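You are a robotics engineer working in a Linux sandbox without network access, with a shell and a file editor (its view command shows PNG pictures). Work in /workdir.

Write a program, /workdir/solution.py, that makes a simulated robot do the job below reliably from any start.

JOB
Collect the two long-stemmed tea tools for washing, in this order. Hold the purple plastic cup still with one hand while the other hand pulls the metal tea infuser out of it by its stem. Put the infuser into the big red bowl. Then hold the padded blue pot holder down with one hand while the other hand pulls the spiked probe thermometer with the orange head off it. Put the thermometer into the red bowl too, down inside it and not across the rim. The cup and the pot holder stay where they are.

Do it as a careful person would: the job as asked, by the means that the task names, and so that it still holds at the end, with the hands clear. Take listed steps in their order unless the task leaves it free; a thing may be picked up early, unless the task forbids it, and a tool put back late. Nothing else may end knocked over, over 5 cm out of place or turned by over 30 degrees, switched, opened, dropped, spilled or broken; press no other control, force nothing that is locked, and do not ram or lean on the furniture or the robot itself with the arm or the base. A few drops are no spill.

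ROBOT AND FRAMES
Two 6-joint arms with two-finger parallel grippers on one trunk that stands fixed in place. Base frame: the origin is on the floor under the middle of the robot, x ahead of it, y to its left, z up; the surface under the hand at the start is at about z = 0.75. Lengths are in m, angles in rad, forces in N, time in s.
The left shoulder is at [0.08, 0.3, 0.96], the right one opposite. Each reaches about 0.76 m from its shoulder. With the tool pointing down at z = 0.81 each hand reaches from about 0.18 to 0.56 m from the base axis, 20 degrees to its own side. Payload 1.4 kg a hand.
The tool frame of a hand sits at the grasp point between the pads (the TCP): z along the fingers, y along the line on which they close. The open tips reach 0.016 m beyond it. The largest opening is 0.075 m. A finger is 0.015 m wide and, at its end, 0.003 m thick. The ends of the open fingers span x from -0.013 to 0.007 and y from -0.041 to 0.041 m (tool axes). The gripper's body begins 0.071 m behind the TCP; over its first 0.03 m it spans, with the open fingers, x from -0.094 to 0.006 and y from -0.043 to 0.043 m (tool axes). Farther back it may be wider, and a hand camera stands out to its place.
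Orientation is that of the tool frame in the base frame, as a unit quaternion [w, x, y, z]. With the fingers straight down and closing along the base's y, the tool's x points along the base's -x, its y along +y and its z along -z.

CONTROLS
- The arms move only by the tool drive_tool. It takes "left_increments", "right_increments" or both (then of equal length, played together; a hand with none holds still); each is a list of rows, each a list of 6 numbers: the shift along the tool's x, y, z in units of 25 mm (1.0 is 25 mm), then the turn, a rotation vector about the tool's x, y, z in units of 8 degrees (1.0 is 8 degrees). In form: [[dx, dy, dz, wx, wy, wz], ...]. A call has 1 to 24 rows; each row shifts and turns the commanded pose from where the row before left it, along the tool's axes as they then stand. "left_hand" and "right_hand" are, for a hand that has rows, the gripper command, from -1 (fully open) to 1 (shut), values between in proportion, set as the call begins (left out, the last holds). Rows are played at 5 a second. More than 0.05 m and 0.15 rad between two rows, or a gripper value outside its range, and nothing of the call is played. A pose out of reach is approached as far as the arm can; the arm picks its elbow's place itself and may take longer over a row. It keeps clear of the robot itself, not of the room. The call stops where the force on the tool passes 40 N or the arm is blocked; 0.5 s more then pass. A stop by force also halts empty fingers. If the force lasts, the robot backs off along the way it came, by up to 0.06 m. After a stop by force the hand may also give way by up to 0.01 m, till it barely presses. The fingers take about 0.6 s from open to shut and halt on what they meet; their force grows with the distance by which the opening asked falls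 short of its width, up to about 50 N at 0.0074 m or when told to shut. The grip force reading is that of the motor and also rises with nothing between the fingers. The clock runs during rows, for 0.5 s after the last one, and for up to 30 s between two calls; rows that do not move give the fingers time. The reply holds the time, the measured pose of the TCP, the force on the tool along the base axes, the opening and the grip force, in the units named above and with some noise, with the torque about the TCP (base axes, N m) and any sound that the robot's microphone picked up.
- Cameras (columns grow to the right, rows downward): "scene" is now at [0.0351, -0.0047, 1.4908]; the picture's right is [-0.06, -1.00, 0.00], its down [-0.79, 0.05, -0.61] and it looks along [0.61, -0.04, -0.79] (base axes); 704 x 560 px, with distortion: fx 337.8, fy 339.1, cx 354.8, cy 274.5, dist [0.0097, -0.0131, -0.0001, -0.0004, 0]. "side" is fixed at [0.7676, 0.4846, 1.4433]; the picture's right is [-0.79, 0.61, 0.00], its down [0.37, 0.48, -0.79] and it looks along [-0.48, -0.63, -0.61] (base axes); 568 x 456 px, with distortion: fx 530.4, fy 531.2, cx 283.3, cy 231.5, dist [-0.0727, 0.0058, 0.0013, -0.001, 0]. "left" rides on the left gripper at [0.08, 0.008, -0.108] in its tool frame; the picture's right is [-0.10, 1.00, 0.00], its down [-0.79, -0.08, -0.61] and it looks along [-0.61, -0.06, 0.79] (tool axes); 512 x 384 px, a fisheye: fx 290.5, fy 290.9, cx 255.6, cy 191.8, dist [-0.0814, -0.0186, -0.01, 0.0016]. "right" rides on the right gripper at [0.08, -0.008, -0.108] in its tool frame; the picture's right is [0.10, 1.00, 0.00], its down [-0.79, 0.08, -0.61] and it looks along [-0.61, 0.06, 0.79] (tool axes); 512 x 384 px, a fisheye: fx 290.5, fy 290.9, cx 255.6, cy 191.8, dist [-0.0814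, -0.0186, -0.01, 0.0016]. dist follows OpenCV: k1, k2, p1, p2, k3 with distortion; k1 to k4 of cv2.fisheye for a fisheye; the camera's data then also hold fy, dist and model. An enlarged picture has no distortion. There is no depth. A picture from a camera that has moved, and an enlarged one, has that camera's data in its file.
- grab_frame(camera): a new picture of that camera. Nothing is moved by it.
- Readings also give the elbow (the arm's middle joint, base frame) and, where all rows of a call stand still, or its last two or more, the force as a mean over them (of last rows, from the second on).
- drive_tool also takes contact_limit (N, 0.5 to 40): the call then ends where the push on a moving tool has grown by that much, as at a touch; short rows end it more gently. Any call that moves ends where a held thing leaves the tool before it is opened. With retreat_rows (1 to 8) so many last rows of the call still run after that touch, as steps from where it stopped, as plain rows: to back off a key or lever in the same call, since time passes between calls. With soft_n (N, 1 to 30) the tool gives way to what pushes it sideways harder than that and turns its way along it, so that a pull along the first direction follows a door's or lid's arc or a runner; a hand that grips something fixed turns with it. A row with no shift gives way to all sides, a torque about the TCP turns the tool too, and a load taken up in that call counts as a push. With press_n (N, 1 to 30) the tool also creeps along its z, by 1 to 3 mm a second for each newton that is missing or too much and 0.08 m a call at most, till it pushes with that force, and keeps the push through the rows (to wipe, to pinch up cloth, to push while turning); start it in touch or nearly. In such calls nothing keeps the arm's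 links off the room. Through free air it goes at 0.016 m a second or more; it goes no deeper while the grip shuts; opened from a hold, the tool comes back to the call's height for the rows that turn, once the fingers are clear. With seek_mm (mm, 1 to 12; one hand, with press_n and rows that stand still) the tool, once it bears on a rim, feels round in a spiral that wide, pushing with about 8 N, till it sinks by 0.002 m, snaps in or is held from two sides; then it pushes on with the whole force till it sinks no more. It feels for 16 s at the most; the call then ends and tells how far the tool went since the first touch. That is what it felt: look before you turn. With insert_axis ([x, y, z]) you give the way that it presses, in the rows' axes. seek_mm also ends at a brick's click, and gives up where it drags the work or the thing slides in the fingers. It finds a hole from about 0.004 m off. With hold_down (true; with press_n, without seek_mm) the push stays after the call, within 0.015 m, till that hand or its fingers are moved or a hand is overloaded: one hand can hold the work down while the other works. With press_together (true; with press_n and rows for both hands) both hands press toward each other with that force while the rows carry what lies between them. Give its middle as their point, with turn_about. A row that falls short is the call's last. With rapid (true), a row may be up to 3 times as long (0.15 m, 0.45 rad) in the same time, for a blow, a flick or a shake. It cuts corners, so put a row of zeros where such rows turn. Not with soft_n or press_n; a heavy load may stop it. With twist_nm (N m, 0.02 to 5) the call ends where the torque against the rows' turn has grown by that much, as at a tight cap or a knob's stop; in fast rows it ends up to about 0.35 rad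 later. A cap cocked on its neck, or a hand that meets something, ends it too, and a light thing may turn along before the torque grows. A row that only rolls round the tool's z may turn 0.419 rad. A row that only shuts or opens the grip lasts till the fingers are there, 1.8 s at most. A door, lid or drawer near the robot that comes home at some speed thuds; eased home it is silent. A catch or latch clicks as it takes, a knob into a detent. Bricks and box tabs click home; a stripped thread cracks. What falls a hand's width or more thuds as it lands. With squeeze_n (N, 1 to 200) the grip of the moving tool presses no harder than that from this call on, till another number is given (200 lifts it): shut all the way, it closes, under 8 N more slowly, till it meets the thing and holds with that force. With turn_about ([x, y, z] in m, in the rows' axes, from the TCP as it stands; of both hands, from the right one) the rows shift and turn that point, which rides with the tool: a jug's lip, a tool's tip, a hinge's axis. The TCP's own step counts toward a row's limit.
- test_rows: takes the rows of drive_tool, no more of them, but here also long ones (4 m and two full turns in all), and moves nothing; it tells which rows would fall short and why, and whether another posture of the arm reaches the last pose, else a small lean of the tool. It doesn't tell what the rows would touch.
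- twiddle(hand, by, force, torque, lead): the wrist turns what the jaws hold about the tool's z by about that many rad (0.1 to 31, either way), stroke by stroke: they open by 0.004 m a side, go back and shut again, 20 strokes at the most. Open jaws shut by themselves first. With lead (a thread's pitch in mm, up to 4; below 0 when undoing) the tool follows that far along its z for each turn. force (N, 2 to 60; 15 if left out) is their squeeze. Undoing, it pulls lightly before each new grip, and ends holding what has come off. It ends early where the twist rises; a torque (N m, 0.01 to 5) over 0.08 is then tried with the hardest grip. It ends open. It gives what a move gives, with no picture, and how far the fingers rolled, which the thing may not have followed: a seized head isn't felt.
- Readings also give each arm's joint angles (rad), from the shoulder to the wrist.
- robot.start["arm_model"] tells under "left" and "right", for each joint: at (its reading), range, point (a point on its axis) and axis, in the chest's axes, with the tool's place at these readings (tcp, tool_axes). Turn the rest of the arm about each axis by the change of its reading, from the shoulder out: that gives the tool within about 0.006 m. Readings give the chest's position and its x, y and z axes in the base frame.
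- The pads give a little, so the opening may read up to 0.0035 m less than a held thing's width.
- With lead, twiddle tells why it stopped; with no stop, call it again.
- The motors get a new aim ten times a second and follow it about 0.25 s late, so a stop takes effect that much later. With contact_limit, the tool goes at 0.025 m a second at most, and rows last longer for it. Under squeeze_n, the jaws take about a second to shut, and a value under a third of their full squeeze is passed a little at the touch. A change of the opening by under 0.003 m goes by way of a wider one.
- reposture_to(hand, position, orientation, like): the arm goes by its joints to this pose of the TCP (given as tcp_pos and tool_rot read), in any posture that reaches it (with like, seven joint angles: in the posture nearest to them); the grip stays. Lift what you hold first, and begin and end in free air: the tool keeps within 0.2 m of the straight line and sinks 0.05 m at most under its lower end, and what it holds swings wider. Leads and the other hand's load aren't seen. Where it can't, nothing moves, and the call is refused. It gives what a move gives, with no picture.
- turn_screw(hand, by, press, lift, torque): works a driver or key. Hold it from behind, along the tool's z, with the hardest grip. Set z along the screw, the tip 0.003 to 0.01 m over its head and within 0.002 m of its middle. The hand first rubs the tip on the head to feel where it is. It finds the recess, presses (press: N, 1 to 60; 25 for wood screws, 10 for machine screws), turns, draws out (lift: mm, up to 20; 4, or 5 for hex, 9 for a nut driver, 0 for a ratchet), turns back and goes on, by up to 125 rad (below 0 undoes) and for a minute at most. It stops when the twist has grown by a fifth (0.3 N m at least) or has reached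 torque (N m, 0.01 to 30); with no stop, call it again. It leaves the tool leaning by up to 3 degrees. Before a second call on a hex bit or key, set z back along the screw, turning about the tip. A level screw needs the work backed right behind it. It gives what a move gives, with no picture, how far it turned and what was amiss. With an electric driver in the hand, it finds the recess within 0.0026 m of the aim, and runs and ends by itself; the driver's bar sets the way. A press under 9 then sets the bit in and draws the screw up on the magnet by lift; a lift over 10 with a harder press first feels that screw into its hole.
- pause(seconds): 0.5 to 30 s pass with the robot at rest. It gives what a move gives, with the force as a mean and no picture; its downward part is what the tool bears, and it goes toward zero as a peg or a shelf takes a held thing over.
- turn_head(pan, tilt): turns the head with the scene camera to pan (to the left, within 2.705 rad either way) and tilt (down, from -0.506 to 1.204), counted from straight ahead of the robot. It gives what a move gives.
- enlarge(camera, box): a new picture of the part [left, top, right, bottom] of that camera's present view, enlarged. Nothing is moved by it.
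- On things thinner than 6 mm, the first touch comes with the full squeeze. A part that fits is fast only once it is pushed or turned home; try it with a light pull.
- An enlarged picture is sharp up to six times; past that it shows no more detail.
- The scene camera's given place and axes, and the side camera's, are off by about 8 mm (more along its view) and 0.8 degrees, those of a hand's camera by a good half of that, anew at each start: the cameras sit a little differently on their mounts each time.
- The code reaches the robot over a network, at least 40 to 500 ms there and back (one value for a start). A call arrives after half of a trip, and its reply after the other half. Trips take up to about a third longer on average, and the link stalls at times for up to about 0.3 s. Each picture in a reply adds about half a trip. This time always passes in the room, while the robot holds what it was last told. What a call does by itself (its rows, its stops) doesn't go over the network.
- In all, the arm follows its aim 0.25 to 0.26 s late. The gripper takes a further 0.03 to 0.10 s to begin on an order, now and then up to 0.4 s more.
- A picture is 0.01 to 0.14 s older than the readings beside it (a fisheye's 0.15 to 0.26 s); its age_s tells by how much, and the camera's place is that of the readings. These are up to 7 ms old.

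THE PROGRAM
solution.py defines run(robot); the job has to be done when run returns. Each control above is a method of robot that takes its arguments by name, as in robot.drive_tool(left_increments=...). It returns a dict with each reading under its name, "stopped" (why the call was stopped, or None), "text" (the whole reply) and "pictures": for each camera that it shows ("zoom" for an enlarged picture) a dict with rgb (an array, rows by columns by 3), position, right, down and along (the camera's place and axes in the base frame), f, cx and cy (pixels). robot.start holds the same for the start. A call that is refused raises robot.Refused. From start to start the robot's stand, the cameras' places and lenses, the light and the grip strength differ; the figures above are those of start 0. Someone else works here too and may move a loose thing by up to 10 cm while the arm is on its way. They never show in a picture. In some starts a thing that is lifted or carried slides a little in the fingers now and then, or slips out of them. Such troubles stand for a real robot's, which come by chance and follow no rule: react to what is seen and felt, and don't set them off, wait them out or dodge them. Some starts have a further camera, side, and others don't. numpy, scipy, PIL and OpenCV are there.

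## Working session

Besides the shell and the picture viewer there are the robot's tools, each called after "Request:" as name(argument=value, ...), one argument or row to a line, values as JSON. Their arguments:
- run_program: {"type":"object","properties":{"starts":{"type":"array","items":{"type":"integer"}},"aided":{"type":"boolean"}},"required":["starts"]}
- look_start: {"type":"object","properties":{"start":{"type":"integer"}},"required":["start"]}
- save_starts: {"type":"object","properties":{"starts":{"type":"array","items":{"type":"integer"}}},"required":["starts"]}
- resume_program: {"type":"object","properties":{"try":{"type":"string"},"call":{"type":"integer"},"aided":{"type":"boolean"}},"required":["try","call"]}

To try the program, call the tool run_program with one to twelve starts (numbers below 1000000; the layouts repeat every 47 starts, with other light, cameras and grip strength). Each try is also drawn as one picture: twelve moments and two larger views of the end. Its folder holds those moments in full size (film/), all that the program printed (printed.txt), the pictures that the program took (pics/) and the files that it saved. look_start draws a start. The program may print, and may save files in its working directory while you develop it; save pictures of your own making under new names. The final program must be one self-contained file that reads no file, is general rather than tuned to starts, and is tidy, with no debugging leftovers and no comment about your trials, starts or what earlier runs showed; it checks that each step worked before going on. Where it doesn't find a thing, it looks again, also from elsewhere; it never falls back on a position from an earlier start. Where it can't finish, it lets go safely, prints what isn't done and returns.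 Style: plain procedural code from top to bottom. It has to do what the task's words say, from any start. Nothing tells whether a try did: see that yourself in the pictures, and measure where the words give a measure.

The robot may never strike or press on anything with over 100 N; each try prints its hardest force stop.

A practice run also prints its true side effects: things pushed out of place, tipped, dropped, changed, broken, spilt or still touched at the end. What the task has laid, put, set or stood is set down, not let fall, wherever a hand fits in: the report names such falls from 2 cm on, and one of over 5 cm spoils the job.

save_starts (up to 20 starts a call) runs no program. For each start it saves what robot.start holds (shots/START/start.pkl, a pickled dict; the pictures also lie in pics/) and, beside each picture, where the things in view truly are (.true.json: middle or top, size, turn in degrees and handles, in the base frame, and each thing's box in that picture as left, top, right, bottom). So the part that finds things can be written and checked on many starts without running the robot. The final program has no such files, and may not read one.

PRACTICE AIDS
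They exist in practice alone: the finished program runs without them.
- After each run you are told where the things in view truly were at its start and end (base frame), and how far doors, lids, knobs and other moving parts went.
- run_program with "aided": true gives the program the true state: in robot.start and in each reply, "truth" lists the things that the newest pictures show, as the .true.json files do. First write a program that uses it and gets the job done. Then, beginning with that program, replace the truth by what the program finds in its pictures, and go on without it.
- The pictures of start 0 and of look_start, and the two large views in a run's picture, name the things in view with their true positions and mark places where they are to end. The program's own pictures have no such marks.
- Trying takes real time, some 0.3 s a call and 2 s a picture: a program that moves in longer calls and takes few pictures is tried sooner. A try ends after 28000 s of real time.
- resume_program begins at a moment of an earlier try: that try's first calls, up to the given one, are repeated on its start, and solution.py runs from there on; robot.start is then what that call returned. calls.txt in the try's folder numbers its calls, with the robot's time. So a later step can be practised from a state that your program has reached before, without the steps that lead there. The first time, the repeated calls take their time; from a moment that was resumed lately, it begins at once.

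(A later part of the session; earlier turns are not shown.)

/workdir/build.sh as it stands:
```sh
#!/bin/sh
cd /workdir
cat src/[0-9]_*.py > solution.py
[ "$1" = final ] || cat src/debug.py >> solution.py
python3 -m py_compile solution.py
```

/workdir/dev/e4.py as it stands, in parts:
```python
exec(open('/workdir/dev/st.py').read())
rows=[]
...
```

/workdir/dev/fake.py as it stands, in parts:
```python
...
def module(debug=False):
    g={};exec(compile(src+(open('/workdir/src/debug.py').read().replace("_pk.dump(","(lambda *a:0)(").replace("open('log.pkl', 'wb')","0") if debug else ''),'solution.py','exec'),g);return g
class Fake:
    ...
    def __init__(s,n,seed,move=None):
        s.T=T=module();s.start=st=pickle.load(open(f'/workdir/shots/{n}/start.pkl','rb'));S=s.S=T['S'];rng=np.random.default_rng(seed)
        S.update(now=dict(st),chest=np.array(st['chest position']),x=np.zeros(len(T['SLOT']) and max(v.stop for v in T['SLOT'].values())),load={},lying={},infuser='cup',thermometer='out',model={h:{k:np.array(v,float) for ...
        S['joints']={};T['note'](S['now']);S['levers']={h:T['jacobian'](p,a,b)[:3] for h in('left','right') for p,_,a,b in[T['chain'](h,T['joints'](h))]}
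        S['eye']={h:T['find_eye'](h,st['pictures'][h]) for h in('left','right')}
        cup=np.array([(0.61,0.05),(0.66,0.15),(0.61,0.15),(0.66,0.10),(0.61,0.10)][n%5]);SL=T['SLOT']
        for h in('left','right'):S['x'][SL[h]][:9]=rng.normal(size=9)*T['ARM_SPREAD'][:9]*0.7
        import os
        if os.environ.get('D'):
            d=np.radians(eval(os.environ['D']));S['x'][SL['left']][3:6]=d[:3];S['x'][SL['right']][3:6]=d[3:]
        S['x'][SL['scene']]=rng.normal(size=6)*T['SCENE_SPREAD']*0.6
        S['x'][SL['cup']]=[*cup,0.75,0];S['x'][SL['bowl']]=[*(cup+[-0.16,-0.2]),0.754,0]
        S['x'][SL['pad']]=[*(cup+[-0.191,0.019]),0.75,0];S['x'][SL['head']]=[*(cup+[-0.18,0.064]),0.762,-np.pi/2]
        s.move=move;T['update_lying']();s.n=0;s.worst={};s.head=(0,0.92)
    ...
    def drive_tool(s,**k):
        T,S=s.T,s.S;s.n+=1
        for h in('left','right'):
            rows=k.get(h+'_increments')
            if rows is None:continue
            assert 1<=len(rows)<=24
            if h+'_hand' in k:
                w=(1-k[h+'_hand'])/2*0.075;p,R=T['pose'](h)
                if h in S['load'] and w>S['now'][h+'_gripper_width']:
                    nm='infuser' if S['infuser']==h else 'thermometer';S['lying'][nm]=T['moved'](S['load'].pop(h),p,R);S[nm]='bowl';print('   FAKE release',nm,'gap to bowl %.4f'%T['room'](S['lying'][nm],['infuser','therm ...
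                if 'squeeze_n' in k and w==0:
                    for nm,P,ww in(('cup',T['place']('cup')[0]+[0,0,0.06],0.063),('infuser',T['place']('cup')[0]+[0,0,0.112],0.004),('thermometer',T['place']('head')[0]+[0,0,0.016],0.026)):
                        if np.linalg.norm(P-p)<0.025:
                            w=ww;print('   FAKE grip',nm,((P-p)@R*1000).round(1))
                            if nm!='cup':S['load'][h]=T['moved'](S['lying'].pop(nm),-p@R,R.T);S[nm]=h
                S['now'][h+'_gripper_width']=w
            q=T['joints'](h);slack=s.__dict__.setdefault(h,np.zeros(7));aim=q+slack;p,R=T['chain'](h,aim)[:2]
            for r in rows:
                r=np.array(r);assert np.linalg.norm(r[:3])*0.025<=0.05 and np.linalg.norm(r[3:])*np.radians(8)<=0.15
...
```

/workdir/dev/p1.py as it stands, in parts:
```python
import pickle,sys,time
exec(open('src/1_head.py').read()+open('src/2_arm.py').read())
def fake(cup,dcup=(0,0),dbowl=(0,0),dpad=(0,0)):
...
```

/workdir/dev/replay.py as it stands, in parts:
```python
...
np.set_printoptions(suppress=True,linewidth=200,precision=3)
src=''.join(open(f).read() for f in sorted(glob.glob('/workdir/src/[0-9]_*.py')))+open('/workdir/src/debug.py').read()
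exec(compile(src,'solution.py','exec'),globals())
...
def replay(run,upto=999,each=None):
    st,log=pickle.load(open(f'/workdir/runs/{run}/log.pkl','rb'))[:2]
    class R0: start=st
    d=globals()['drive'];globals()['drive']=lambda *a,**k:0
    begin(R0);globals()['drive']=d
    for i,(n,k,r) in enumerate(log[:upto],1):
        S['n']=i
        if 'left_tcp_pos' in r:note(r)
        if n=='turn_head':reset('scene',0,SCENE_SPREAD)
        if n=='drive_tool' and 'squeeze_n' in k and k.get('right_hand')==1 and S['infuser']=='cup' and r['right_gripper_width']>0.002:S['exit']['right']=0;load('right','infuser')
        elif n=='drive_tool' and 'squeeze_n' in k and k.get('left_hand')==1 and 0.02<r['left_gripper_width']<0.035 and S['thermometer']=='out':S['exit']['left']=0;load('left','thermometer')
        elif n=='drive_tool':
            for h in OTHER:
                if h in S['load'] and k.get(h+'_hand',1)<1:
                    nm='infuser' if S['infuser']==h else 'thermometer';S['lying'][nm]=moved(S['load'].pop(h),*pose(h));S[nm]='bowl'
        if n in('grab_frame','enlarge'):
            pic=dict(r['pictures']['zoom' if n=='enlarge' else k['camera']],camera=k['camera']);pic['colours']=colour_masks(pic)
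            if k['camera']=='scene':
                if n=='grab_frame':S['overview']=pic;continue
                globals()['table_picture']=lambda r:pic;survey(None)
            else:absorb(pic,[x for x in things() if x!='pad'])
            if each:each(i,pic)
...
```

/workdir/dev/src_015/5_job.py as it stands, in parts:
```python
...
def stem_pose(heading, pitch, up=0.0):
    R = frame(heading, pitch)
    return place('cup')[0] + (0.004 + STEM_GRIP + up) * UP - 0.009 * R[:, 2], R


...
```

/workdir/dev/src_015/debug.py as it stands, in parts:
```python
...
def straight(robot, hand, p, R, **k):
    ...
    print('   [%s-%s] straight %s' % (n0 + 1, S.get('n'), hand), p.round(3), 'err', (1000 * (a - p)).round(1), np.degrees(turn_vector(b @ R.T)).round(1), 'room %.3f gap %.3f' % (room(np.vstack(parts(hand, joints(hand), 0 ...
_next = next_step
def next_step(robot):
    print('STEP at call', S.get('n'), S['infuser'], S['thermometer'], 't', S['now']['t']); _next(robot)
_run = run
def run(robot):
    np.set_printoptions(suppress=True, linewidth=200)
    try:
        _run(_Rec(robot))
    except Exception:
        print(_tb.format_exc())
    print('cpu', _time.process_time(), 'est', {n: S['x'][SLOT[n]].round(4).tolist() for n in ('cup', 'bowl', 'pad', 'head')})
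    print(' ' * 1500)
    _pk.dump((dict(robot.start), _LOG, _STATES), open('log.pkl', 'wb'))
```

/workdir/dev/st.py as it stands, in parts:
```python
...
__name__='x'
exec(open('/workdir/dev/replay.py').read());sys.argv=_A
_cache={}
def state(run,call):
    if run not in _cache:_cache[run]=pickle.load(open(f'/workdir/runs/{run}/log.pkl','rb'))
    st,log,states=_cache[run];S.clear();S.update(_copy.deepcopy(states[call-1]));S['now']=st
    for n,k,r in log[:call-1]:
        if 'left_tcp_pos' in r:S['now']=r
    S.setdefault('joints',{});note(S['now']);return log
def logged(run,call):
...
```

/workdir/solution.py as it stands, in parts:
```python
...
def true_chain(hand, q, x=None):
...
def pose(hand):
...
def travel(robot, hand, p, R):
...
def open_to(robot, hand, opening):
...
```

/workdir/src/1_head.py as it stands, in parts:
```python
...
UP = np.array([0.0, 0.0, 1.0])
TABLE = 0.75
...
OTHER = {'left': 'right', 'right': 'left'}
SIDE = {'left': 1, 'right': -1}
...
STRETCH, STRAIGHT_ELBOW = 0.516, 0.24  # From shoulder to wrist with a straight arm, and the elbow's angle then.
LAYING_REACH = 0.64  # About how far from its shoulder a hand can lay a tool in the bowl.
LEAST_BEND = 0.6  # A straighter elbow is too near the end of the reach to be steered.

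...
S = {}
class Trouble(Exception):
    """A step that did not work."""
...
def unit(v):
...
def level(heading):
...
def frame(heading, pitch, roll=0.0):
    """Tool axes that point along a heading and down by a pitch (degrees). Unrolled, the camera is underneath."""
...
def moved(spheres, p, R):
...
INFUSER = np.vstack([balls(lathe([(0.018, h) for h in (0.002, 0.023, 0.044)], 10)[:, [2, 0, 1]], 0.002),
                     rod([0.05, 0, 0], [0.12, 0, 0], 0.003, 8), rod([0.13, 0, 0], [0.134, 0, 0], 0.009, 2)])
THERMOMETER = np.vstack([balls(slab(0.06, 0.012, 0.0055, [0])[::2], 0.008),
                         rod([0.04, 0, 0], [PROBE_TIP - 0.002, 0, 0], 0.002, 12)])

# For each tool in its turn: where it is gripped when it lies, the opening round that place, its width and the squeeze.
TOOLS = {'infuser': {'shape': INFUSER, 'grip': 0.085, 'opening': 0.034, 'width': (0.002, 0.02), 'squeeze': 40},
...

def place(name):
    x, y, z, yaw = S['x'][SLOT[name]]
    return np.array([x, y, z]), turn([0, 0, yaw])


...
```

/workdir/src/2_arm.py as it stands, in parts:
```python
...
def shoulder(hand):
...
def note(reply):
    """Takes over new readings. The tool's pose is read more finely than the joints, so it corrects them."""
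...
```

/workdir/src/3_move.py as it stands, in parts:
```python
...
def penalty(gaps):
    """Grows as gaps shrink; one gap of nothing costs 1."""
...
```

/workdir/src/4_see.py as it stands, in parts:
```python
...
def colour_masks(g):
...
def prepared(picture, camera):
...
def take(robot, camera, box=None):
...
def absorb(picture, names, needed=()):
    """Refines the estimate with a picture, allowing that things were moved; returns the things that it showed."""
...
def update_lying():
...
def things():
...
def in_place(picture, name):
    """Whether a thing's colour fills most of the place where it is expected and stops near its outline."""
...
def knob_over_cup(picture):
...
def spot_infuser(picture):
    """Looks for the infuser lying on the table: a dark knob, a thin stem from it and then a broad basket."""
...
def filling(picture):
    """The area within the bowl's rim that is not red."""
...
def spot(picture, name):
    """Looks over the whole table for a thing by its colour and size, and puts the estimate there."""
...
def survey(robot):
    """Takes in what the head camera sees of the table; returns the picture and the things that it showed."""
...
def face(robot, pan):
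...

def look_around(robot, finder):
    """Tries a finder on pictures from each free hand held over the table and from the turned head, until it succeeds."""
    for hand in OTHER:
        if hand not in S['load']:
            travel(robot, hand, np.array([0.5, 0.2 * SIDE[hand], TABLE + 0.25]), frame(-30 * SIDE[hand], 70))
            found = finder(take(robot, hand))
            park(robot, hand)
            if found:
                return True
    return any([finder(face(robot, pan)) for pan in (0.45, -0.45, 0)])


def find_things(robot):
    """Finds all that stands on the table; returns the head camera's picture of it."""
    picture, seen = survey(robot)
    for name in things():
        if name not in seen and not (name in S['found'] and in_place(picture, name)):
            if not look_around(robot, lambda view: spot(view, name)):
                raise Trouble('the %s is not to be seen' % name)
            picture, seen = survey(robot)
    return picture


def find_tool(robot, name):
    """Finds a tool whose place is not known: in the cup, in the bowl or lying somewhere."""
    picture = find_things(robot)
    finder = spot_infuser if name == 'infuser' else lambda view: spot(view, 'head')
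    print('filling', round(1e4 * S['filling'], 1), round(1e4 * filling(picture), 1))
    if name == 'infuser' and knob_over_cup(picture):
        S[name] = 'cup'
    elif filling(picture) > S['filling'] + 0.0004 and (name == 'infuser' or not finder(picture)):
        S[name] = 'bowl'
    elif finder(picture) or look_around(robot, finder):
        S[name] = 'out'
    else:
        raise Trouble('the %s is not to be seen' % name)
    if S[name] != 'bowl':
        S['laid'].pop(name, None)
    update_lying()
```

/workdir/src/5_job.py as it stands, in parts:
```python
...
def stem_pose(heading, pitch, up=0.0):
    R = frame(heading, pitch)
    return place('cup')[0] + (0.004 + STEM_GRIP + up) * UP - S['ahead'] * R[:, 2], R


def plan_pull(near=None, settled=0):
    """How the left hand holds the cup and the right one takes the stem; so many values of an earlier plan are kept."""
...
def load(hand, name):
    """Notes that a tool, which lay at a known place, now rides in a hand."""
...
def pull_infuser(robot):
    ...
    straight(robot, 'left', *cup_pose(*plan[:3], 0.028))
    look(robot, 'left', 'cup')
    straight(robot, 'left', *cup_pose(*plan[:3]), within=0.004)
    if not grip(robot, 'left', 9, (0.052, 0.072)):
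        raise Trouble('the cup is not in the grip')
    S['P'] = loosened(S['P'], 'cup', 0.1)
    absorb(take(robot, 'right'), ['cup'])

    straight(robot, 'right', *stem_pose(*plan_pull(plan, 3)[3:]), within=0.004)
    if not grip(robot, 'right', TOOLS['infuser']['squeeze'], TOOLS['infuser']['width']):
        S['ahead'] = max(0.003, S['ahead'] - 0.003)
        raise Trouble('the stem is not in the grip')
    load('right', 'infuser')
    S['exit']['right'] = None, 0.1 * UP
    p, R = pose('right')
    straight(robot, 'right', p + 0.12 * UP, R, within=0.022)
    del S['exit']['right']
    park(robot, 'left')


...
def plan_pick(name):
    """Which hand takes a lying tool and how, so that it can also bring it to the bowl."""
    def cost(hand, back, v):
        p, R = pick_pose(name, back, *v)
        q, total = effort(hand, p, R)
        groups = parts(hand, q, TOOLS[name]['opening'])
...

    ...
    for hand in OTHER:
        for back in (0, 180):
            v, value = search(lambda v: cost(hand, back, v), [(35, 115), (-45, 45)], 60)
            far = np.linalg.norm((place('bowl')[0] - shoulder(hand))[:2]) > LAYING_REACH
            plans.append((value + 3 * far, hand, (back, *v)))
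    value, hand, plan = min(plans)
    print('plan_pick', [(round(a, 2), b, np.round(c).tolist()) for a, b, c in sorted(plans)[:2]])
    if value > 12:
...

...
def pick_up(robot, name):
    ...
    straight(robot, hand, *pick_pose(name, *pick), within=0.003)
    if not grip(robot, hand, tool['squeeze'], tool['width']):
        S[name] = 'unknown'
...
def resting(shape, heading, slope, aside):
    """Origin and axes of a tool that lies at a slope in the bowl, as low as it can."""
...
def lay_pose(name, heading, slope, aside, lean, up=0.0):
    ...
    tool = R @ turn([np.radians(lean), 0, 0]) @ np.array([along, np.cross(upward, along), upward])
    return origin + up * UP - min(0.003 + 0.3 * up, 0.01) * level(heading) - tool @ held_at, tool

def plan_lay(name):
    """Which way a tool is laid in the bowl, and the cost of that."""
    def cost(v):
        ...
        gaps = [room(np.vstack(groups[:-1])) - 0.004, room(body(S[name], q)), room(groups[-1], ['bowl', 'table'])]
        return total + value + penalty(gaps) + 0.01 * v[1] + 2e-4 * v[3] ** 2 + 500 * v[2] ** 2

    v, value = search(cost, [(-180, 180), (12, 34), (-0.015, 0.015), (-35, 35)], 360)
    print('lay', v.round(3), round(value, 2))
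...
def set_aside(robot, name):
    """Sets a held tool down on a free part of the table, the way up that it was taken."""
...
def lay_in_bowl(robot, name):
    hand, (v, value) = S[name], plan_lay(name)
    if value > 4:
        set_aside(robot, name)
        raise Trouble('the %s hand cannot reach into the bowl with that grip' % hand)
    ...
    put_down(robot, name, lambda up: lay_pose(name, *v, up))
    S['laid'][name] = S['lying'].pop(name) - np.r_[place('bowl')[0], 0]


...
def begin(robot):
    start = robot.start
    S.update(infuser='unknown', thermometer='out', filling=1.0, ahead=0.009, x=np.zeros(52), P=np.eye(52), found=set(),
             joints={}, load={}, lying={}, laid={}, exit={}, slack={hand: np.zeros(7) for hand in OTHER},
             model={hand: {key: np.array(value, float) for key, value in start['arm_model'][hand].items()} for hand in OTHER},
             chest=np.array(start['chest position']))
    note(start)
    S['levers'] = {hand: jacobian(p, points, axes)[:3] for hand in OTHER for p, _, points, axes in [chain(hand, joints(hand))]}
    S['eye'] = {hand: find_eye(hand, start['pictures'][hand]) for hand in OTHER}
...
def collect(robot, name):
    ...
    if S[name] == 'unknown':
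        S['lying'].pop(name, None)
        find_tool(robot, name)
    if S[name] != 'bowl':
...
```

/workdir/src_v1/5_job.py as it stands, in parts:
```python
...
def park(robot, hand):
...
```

```bash
cd /workdir && python3 - <<'EOF'
p='src/4_see.py';s=open(p).read()
a=s.index("def look_around(")
s=s[:a]+'''def look_around(robot, finder):
    """Tries a finder on pictures from each free hand held over the table and from the turned head, until it succeeds."""
    def found_in(picture):
        absorb(picture, [name for name in things() if name in S['found']])
        return finder(picture)

    found = False
    for hand in OTHER:
        if not found and hand not in S['load']:
            travel(robot, hand, np.array([0.5, 0.2 * SIDE[hand], TABLE + 0.25]), frame(-30 * SIDE[hand], 70))
            found = found_in(take(robot, hand))
            park(robot, hand)
    if not found:
        found = any(found_in(face(robot, pan)) for pan in (0.45, -0.45))
        face(robot, 0)
    return found


def find_things(robot):
    """Finds all that stands on the table; returns the head camera's picture of it."""
    picture, seen = survey(robot)
    for name in things():
        if name not in seen and not (name in S['found'] and in_place(picture, name)):
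            if not look_around(robot, lambda view: spot(view, name)):
                raise Trouble('the %s is not to be seen' % name)
            picture, seen = survey(robot)
    return picture


def spot_tool(picture, name):
    if name == 'infuser' and knob_over_cup(picture):
        S[name] = 'cup'
    elif spot_infuser(picture) if name == 'infuser' else spot(picture, 'head'):
        S[name] = 'out'
    update_lying()
    return S[name] != 'unknown'


def find_tool(robot, name):
    """Finds a tool whose place is not known: in the bowl, in the cup or lying somewhere."""
    picture = find_things(robot)
    print('filling', round(1e4 * S['filling'], 1), round(1e4 * filling(picture), 1))
    if filling(picture) > S['filling'] + TOOLS[name]['area'] and (name == 'infuser' or not spot(picture, 'head')):
        S[name] = 'bowl'
        return
    S['laid'].pop(name, None)
    S['lying'].pop(name, None)
    if not spot_tool(picture, name) and not look_around(robot, lambda view: spot_tool(view, name)):
        raise Trouble('the %s is not to be seen' % name)
'''
open(p,'w').write(s)
p='src/1_head.py';s=open(p).read()
a=s.index("# For each tool in its turn");b=s.index("\n\ndef place(")
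s=s[:a]+'''# The tools in their order: where one is gripped when it lies, the opening to get round it there, the widths that it may
# read in the grip, the squeeze, and the least area of the bowl's red that it covers.
TOOLS = {'infuser': dict(shape=INFUSER, grip=0.085, opening=0.034, widths=(0.002, 0.009), squeeze=40, area=0.0009),
         'thermometer': dict(shape=THERMOMETER, grip=0.008, opening=0.05, widths=(0.012, 0.033), squeeze=30, area=0.0003)}
'''+s[b:]
open(p,'w').write(s)
p='src/5_job.py';s=open(p).read()
s=s.replace("S['ahead'] * R[:, 2]","0.009 * R[:, 2]").replace(" ahead=0.009,","").replace("tool['width']","tool['widths']")
a=s.index("    straight(robot, 'right', *stem_pose(*plan_pull(plan, 3)");b=s.index("    load('right', 'infuser')")
s=s[:a]+'''    p, R = stem_pose(*plan_pull(plan, 3)[3:])
    for _ in range(3):
        straight(robot, 'right', p, R, within=0.004)
        if grip(robot, 'right', TOOLS['infuser']['squeeze'], TOOLS['infuser']['widths']):
            break
        on_knob = S['now']['right_gripper_width'] > 0.005
        p = p + 0.004 * (-UP if on_knob else R[:, 2])
        open_to(robot, 'right', 0.024)
    else:
        raise Trouble('the stem is not in the grip')
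'''+s[b:]
s=s.replace('''        S['lying'].pop(name, None)
        find_tool(robot, name)''','''        find_tool(robot, name)''')
open(p,'w').write(s)

p='src/debug.py';s=open(p).read()
a=s.index("_next = next_step");b=s.index("_run = run")
s=s[:a]+'''def _traced(name):
    f = globals()[name]
    def g(robot, *a):
        print('STEP', name, [x for x in a if isinstance(x, str)], 'at call', S.get('n'), S['infuser'], S['thermometer'], 't', S['now']['t'])
        return f(robot, *a)
    globals()[name] = g
for _n in ('pull_infuser', 'pick_up', 'lay_in_bowl', 'set_aside', 'find_tool', 'look_around', 'clear_hands'): _traced(_n)
_grip = grip
def grip(robot, hand, *a):
    r = _grip(robot, hand, *a); print('   [%s] grip' % S.get('n'), hand, S['now'][hand + '_gripper_width'], r); return r
_drive = drive
def drive(robot, hand, route, step=0.025, free=True):
    r = _drive(robot, hand, route, step, free)
    if not free: print('   [%s] contact move' % S.get('n'), (1000 * (pose(hand)[0] - true_chain(hand, route[-1])[0])).round(1), S['now'][hand + '_ft_force'])
    return r
_call = call
_F = {}
def call(robot, **k):
    if FAULT and not _F:
        rng = np.random.default_rng(int(1e5 * abs(np.sum(robot.start['left_tcp_pos']) + 7 * np.sum(robot.start['right_tcp_pos']))))
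        _F.update({n: int(rng.integers(*FAULT[n])) for n in FAULT}); print('FAULT plan', _F)
    for name in _F:
        hand = S[name]; key = hand + '_increments'
        if hand in OTHER and key in k and _F[name] >= 0 and np.any(k[key]):
            if _F[name] < len(k[key]):
                _call(robot, **{key: k[key][:_F[name] + 1]}); _F[name] = -1
                print('FAULT drop', name, pose(hand)[0].round(3))
                _call(robot, **{key: [[0.0] * 6] * 4, hand + '_hand': -0.3}); _call(robot, **{key: [[0.0] * 6] * 6, hand + '_hand': 1.0})
                S['now']['stopped'] = 'slipped'; return False
            _F[name] -= len(k[key])
    return _call(robot, **k)
'''+s[b:]
s=s.replace("    print(' ' * 1500)\n","    print('.\\n' * 12)\n")
open(p,'w').write(s)
open('build.sh','w').write('''#!/bin/sh
cd /workdir
cat src/[0-9]_*.py > solution.py
[ "$1" = final ] || { cat src/debug.py; echo "FAULT = ${FAULT:-None}"; } >> solution.py
python3 -m py_compile solution.py
''')
import re,glob
for p in ['dev/replay.py','dev/st.py']:
    s=open(p).read()
    s=s.replace("pic=dict(r['pictures']['zoom' if n=='enlarge' else k['camera']],camera=k['camera']);pic['colours']=colour_masks(pic)","pic=prepared(r['pictures']['zoom' if n=='enlarge' else k['camera']],k['camera'])")
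    s=s.replace("+open('/workdir/src/debug.py').read()","+open('/workdir/src/debug.py').read()+'FAULT=None\\n'")
    s=s.replace("S.setdefault('joints',{});","S.setdefault('joints',{});S.setdefault('laid',{});")
    s=s.replace("""    d=globals()['drive'];globals()['drive']=lambda *a,**k:0
    begin(R0);globals()['drive']=d""","""    d=globals()['face'];globals()['face']=lambda *a,**k:0
    begin(R0);globals()['face']=d;S['infuser']='cup'""").replace("S['exit']['right']=0;","").replace("S['exit']['left']=0;","")
    open(p,'w').write(s)
p='dev/fake.py';s=open(p).read()
s=s.replace('''"0") if debug''','''"0")+"FAULT=None\\n" if debug''').replace("load={},lying={},","load={},lying={},laid={},")
s=s.replace("""        for h in('left','right'):
            g=T['parts'](h,T['joints'](h),S['now'][h+'_gripper_width'])
            it+=""","""        for nm,sp in S['lying'].items():
            if nm=='infuser':it+=[(0.001,T['skin'](sp[-2:]),(25,25,25))]+([] if S[nm]=='cup' else[(0.002,T['skin'](sp[:30]),(170,170,170)),(0.002,T['skin'](sp[30:38]),(170,170,170))])
            elif S[nm]=='bowl':it+=[(0.002,T['skin'](sp[:16]),(170,170,170))]
        for h in('left','right'):
            g=T['parts'](h,T['joints'](h),S['now'][h+'_gripper_width'])
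            it+=""")
s=s.replace("if 'squeeze_n' in k and w==0:","if 'squeeze_n' in k and h in S['load']:w=S['now'][h+'_gripper_width']\n                if 'squeeze_n' in k and w==0:")
s=s.replace("if h in S['load'] and w>S['now']","if h in S['load'] and 'squeeze_n' not in k and w>S['now']")
open(p,'w').write(s)
EOF
./build.sh; python3 dev/fake.py 2 0 2>&1 | cut -c1-170 | grep -v dtcp | head -90
```

```text
STEP clear_hands [] at call 2 unknown out t 0.0
STEP find_tool ['infuser'] at call 6 unknown out t 0.0
filling 10000.0 0.0
STEP pull_infuser [] at call 8 cup out t 0.0
plan_pull [-80.955  26.794   0.063  72.984   6.094] 0.55
plan_pull [-80.073  26.864   0.063  72.066   6.253] 0.56
   [19-19] straight right [0.603 0.139 0.875] err [-0.1 -0.  -0.3] [-0.  0.  0.] room 0.025 gap 0.054
plan_pull [-80.073  26.864   0.063  70.522   5.964] 0.64
   [21-21] straight right [0.604 0.142 0.859] err [0.1 0.1 0.3] [ 0. -0. -0.] room 0.016 gap 0.050
   [23-23] straight left [0.6   0.19  0.813] err [-0. -0. -0.] [ 0.  0. -0.] room 0.019 gap 0.034
   [25-25] straight left [0.605 0.162 0.813] err [ 0. -0.  0.] [-0. -0. -0.] room 0.019 gap 0.016
   FAKE grip cup [-2.9 -0.4 12.9]
   [26] grip left 0.063 True
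plan_pull [-80.073  26.864   0.063  69.195   5.646] 0.66
   [28-28] straight right [0.606 0.144 0.859] err [-0.1 -0.1 -1. ] [-0.   0.1 -0. ] room 0.014 gap 0.011
   FAKE grip infuser [-0.6  0.4  4. ]
   [29] grip right 0.004 True
   [30-30] straight right [0.606 0.144 0.978] err [-0. -0.  1.] [ 0.  -0.1  0. ] room 0.030 gap 0.009
STEP lay_in_bowl ['infuser'] at call 33 right out t 0.0
lay [12.196 26.644  0.     4.364] 0.31
   [36-36] straight right [ 0.472 -0.045  0.876] err [-0.1  0.2  0.1] [ 0. -0.  0.] room 0.030 gap 0.319
   [38-38] straight right [ 0.472 -0.045  0.859] err [-0.  0. -0.] [-0.  0. -0.] room 0.030 gap 0.320
   [39] contact move [-0. -0. -0.] [-0.4, -0.2, -0.3]
   [40] contact move [-0.1 -0.1 -0.1] [-0.4, -0.2, -0.3]
   [41] contact move [-0. -0. -0.] [-0.4, -0.2, -0.3]
   [42] contact move [-0.9 -0.2  3. ] [-0.4, -0.2, -0.3]
   [43] contact move [-2.7 -0.6  9. ] [-0.4, -0.2, -0.3]
   [44] contact move [0. 0. 0.] [-0.4, -0.2, -0.3]
   FAKE release infuser gap to bowl -0.0005
STEP find_tool ['infuser'] at call 47 unknown out t 0.0
filling 0.0 27.0
STEP pick_up ['thermometer'] at call 49 bowl out t 0.0
plan_pick [(np.float64(0.04), 'left', [0.0, 86.0, -0.0]), (np.float64(0.42), 'left', [180.0, 84.0, 0.0])]
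plan_press [  -0.062   -0.031   16.741   58.527 -126.432] 0.31
   [55-55] straight right [0.356 0.128 0.787] err [ 0. -0. -0.] [-0.  0. -0.] room 0.030 gap 0.139
   [56] contact move [14.3 14.1 27.6] [-0.4, -0.2, -0.3]
press [0. 0. 0.] [-0.4, -0.2, -0.3]
   [62-62] straight left [0.429 0.206 0.782] err [-0. -0. -0.] [0. 0. 0.] room 0.030 gap 0.031
   FAKE grip thermometer [ 7.7 -0.   2.1]
   [63] grip left 0.026 True
   [65-65] straight left [0.429 0.209 0.832] err [0. 0. 0.] [-0. -0. -0.] room 0.030 gap 0.041
STEP lay_in_bowl ['thermometer'] at call 68 bowl left t 0.0
lay [-73.009  12.      0.014  10.683] 1.31
   [71-71] straight left [0.446 0.007 0.868] err [ 0.  -0.   0.1] [-0. -0. -0.] room 0.030 gap 0.264
   [73-73] straight left [0.446 0.007 0.851] err [-0. -0. -0.] [ 0.  0. -0.] room 0.030 gap 0.267
   [74] contact move [-0.   0.2  3. ] [-0.3, -0.4, 0.7]
   [75] contact move [-0.2  0.6  3. ] [-0.3, -0.4, 0.7]
   [76] contact move [-0.7  2.3  9. ] [-0.3, -0.4, 0.7]
   [77] contact move [-1.2  4.1 15. ] [-0.3, -0.4, 0.7]
   [78] contact move [-0. -0. -0.] [-0.3, -0.4, 0.7]
   FAKE release thermometer gap to bowl -0.0019
STEP find_tool ['thermometer'] at call 81 bowl unknown t 0.0
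filling 27.0 47.4
STEP clear_hands [] at call 82 bowl bowl t 0.0
The infuser is in the bowl.
The thermometer is in the bowl.
cpu 34.378254226 est {'cup': [0.6068, 0.1509, 0.7513, 0.1172], 'bowl': [0.4512, -0.0489, 0.7537, 0.6651], 'pad': [0.4183, 0.1683, 0.7493, 0.0062], 'head': [0.4284, 0.2128
.
.
.
.
.
.
.
.
.
.
.
.

{('right', 'body'): (0.0171, 18), ('right', 'fingers'): (0.0254, 47), ('right', 'hands'): (0.01, 17), ('right', 'bend'): (-0.0, 23), ('left', 'body'): (0.0175, 15), ('lef
```

```bash
cd /workdir && python3 - <<'EOF'
p='src/5_job.py';s=open(p).read()
s=s.replace("origin + up * UP - min(0.003 + 0.3 * up, 0.01) * level(heading) - tool @ held_at","origin + up * UP - 0.003 * level(heading) - tool @ held_at")
s=s.replace("(12, 34), (-0.015","(20, 36), (-0.015").replace("0.01 * v[1] + 2e-4","0.02 * (v[1] - 20) + 2e-4")
s=s.replace("""    S['laid'][name] = S['lying'].pop(name) - np.r_[place('bowl')[0], 0]
""","""    origin, R = resting(TOOLS[name]['shape'], v[0], 10, v[2])
    S['laid'][name] = moved(TOOLS[name]['shape'], origin - place('bowl')[0], R)
""")
s=s.replace("print('plan_pick', [(round(a, 2), b,","print('plan_pick', [(round(float(a), 2), b,")
open(p,'w').write(s)
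EOF
./build.sh; cat > dev/p6.py <<'EOF'
"""lay plans with the bowl elsewhere"""
import sys;A=sys.argv[1:];sys.argv=sys.argv[:1]
exec(open('/workdir/dev/fake.py').read().split("if __name__")[0])
import io,contextlib
f=Fake(int(A[0]),0);T,S=f.T,f.S;S['exit']={};b0=S['x'][T['SLOT']['bowl']].copy()
with contextlib.redirect_stdout(io.StringIO()):hand,pick=T['plan_pick']('thermometer')
p,R=T['pick_pose']('thermometer',*pick);th=T['moved'](S['lying'].pop('thermometer'),-p@R,R.T)
p,R=T['stem_pose'](60,3);inf=T['moved'](S['lying'].pop('infuser'),-p@R,R.T);S['infuser']='right';S['thermometer']='left'
for d in eval(A[1]):
    S['x'][T['SLOT']['bowl']]=b0+[*d,0,0];S['lying']={};S['laid']={}
    with contextlib.redirect_stdout(io.StringIO()):
        S['load']={'right':inf};v,c=T['plan_lay']('infuser');o,R=T['resting'](T['INFUSER'],v[0],10,v[2]);S['lying']['infuser']=T['moved'](T['INFUSER'],o,R)
        S['load']={'left':th};v2,c2=T['plan_lay']('thermometer')
    print(T['place']('bowl')[0][:2].round(2),'dist L %.2f'%np.linalg.norm((T['place']('bowl')[0]-T['shoulder']('left'))[:2]),'inf',v.round(0),'%.2f'%c,'| th',v2.round(0),'%.2f'%c2)
EOF
python3 dev/p6.py 0 "[(0,0),(0,-0.05),(0,-0.1),(0.07,-0.07),(0.1,0),(-0.1,0),(-0.07,-0.07)]" & python3 dev/p6.py 3 "[(0,0),(0,-0.05),(0,-0.1),(0.07,-0.07),(0.1,0),(-0.1,0),(-0.07,-0.07)]"; wait
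```

```text
[ 0.45 -0.15] dist L 0.58 inf [ 7. 22.  0.  1.] 0.11 | th [-102.   20.    0.   17.] 0.59
[ 0.45 -0.2 ] dist L 0.62 inf [10. 22.  0.  0.] 0.10 | th [-100.   20.    0.   26.] 0.93
[ 0.45 -0.25] dist L 0.66 inf [ 4. 22. -0. -0.] 0.10 | th [-104.   26.    0.   35.] 3.07
[ 0.52 -0.22] dist L 0.68 inf [-20.  24.   0.   6.] 0.15 | th [-104.   31.    0.   35.] 4.08
[ 0.55 -0.15] dist L 0.65 inf [-40.  26.   0.  13.] 0.21 | th [-14.  35.  -0. -20.] 2.60
[ 0.35 -0.15] dist L 0.52 inf [-27.  22.   0.   0.] 0.10 | th [-136.   20.    0.   14.] 0.53
[ 0.38 -0.22] dist L 0.60 inf [ 5. 22. -0. -1.] 0.10 | th [-104.   20.    0.   18.] 0.60
[ 0.5 -0.1] dist L 0.58 inf [-19.  24.   0.   9.] 0.17 | th [-93.  20.   0.  13.] 1.31
[ 0.5  -0.15] dist L 0.62 inf [17. 25.  0.  0.] 0.14 | th [-94.  20.   0.  25.] 0.80
[ 0.5 -0.2] dist L 0.65 inf [ 8. 24.  0.  0.] 0.13 | th [-104.   20.    0.   35.] 2.51
[ 0.57 -0.17] dist L 0.68 inf [ 77.  26.  -0. -16.] 0.24 | th [ 10.  26.   0. -35.] 3.66
[ 0.6 -0.1] dist L 0.66 inf [ 99.  28.   0. -24.] 0.37 | th [ 20.  24.   0. -28.] 3.19
[ 0.4 -0.1] dist L 0.51 inf [36. 22.  0.  1.] 0.10 | th [-66.  20.   0.   1.] 0.47
[ 0.43 -0.17] dist L 0.59 inf [10. 22. -0. -0.] 0.10 | th [-104.   20.    0.   16.] 0.52
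```

```bash
cd /workdir && python3 - <<'EOF'
p='src/5_job.py';s=open(p).read()
s=s.replace('''            far = np.linalg.norm((place('bowl')[0] - shoulder(hand))[:2]) > LAYING_REACH
            plans.append((value + 3 * far, hand, (back, *v)))''','''            plans.append((value + 5 * (hand == S['too short']), hand, (back, *v)))''')
s=s.replace('''"""Which hand takes a lying tool and how, so that it can also bring it to the bowl."""''','''"""Which hand takes a lying tool, and how. A hand that has not reached into the bowl is the last choice."""''')
s=s.replace('''    if value > 4:
        set_aside(robot, name)''','''    if value > 4.5:
        S['too short'] = hand
        set_aside(robot, name)''')
s=s.replace("found=set(),\n","found=set(),\n").replace("    note(start)\n","    S['too short'] = None\n    note(start)\n")
s=s.replace('''    """Which way a tool is laid in the bowl, and the cost of that."""''','''    """Which way a tool is laid in the bowl, and the cost of that. The first lies across the way the second will come."""''')
s=s.replace('''        return total + value + penalty(gaps) + 0.02 * (v[1] - 20)''','''        total += 0.3 * abs(level(v[0]) @ unit(place('bowl')[0] - shoulder('left'))) * (name == 'infuser')
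        return total + value + penalty(gaps) + 0.02 * (v[1] - 20)''')
open(p,'w').write(s)
p='src/1_head.py';s=open(p).read()
s=s.replace("LAYING_REACH = 0.64  # About how far from its shoulder a hand can lay a tool in the bowl.\n","")
open(p,'w').write(s)
p='dev/p6.py';s=open(p).read();s=s.replace("S['exit']={};","S['exit']={};S['too short']=None;");open(p,'w').write(s)
EOF
FAULT="{'infuser':(6,45),'thermometer':(4,28)}" ./build.sh; python3 dev/p6.py 3 "[(0,0),(0,-0.1)]" & python3 dev/p6.py 1 "[(0,0),(-0.05,0)]"; wait
```

```text
[ 0.5  -0.05] dist L 0.55 inf [ 50.  28.   0. -10.] 0.23 | th [-56.  20.   0.   3.] 0.45
[ 0.45 -0.05] dist L 0.51 inf [47. 24.  0. -2.] 0.14 | th [-58.  20.   0.  -4.] 0.36
[ 0.5 -0.1] dist L 0.58 inf [46. 25. -0. -7.] 0.17 | th [-65.  20.   0.  11.] 0.48
[ 0.5 -0.2] dist L 0.65 inf [40. 24. -0. -3.] 0.14 | th [-104.   20.    0.   35.] 2.78
```

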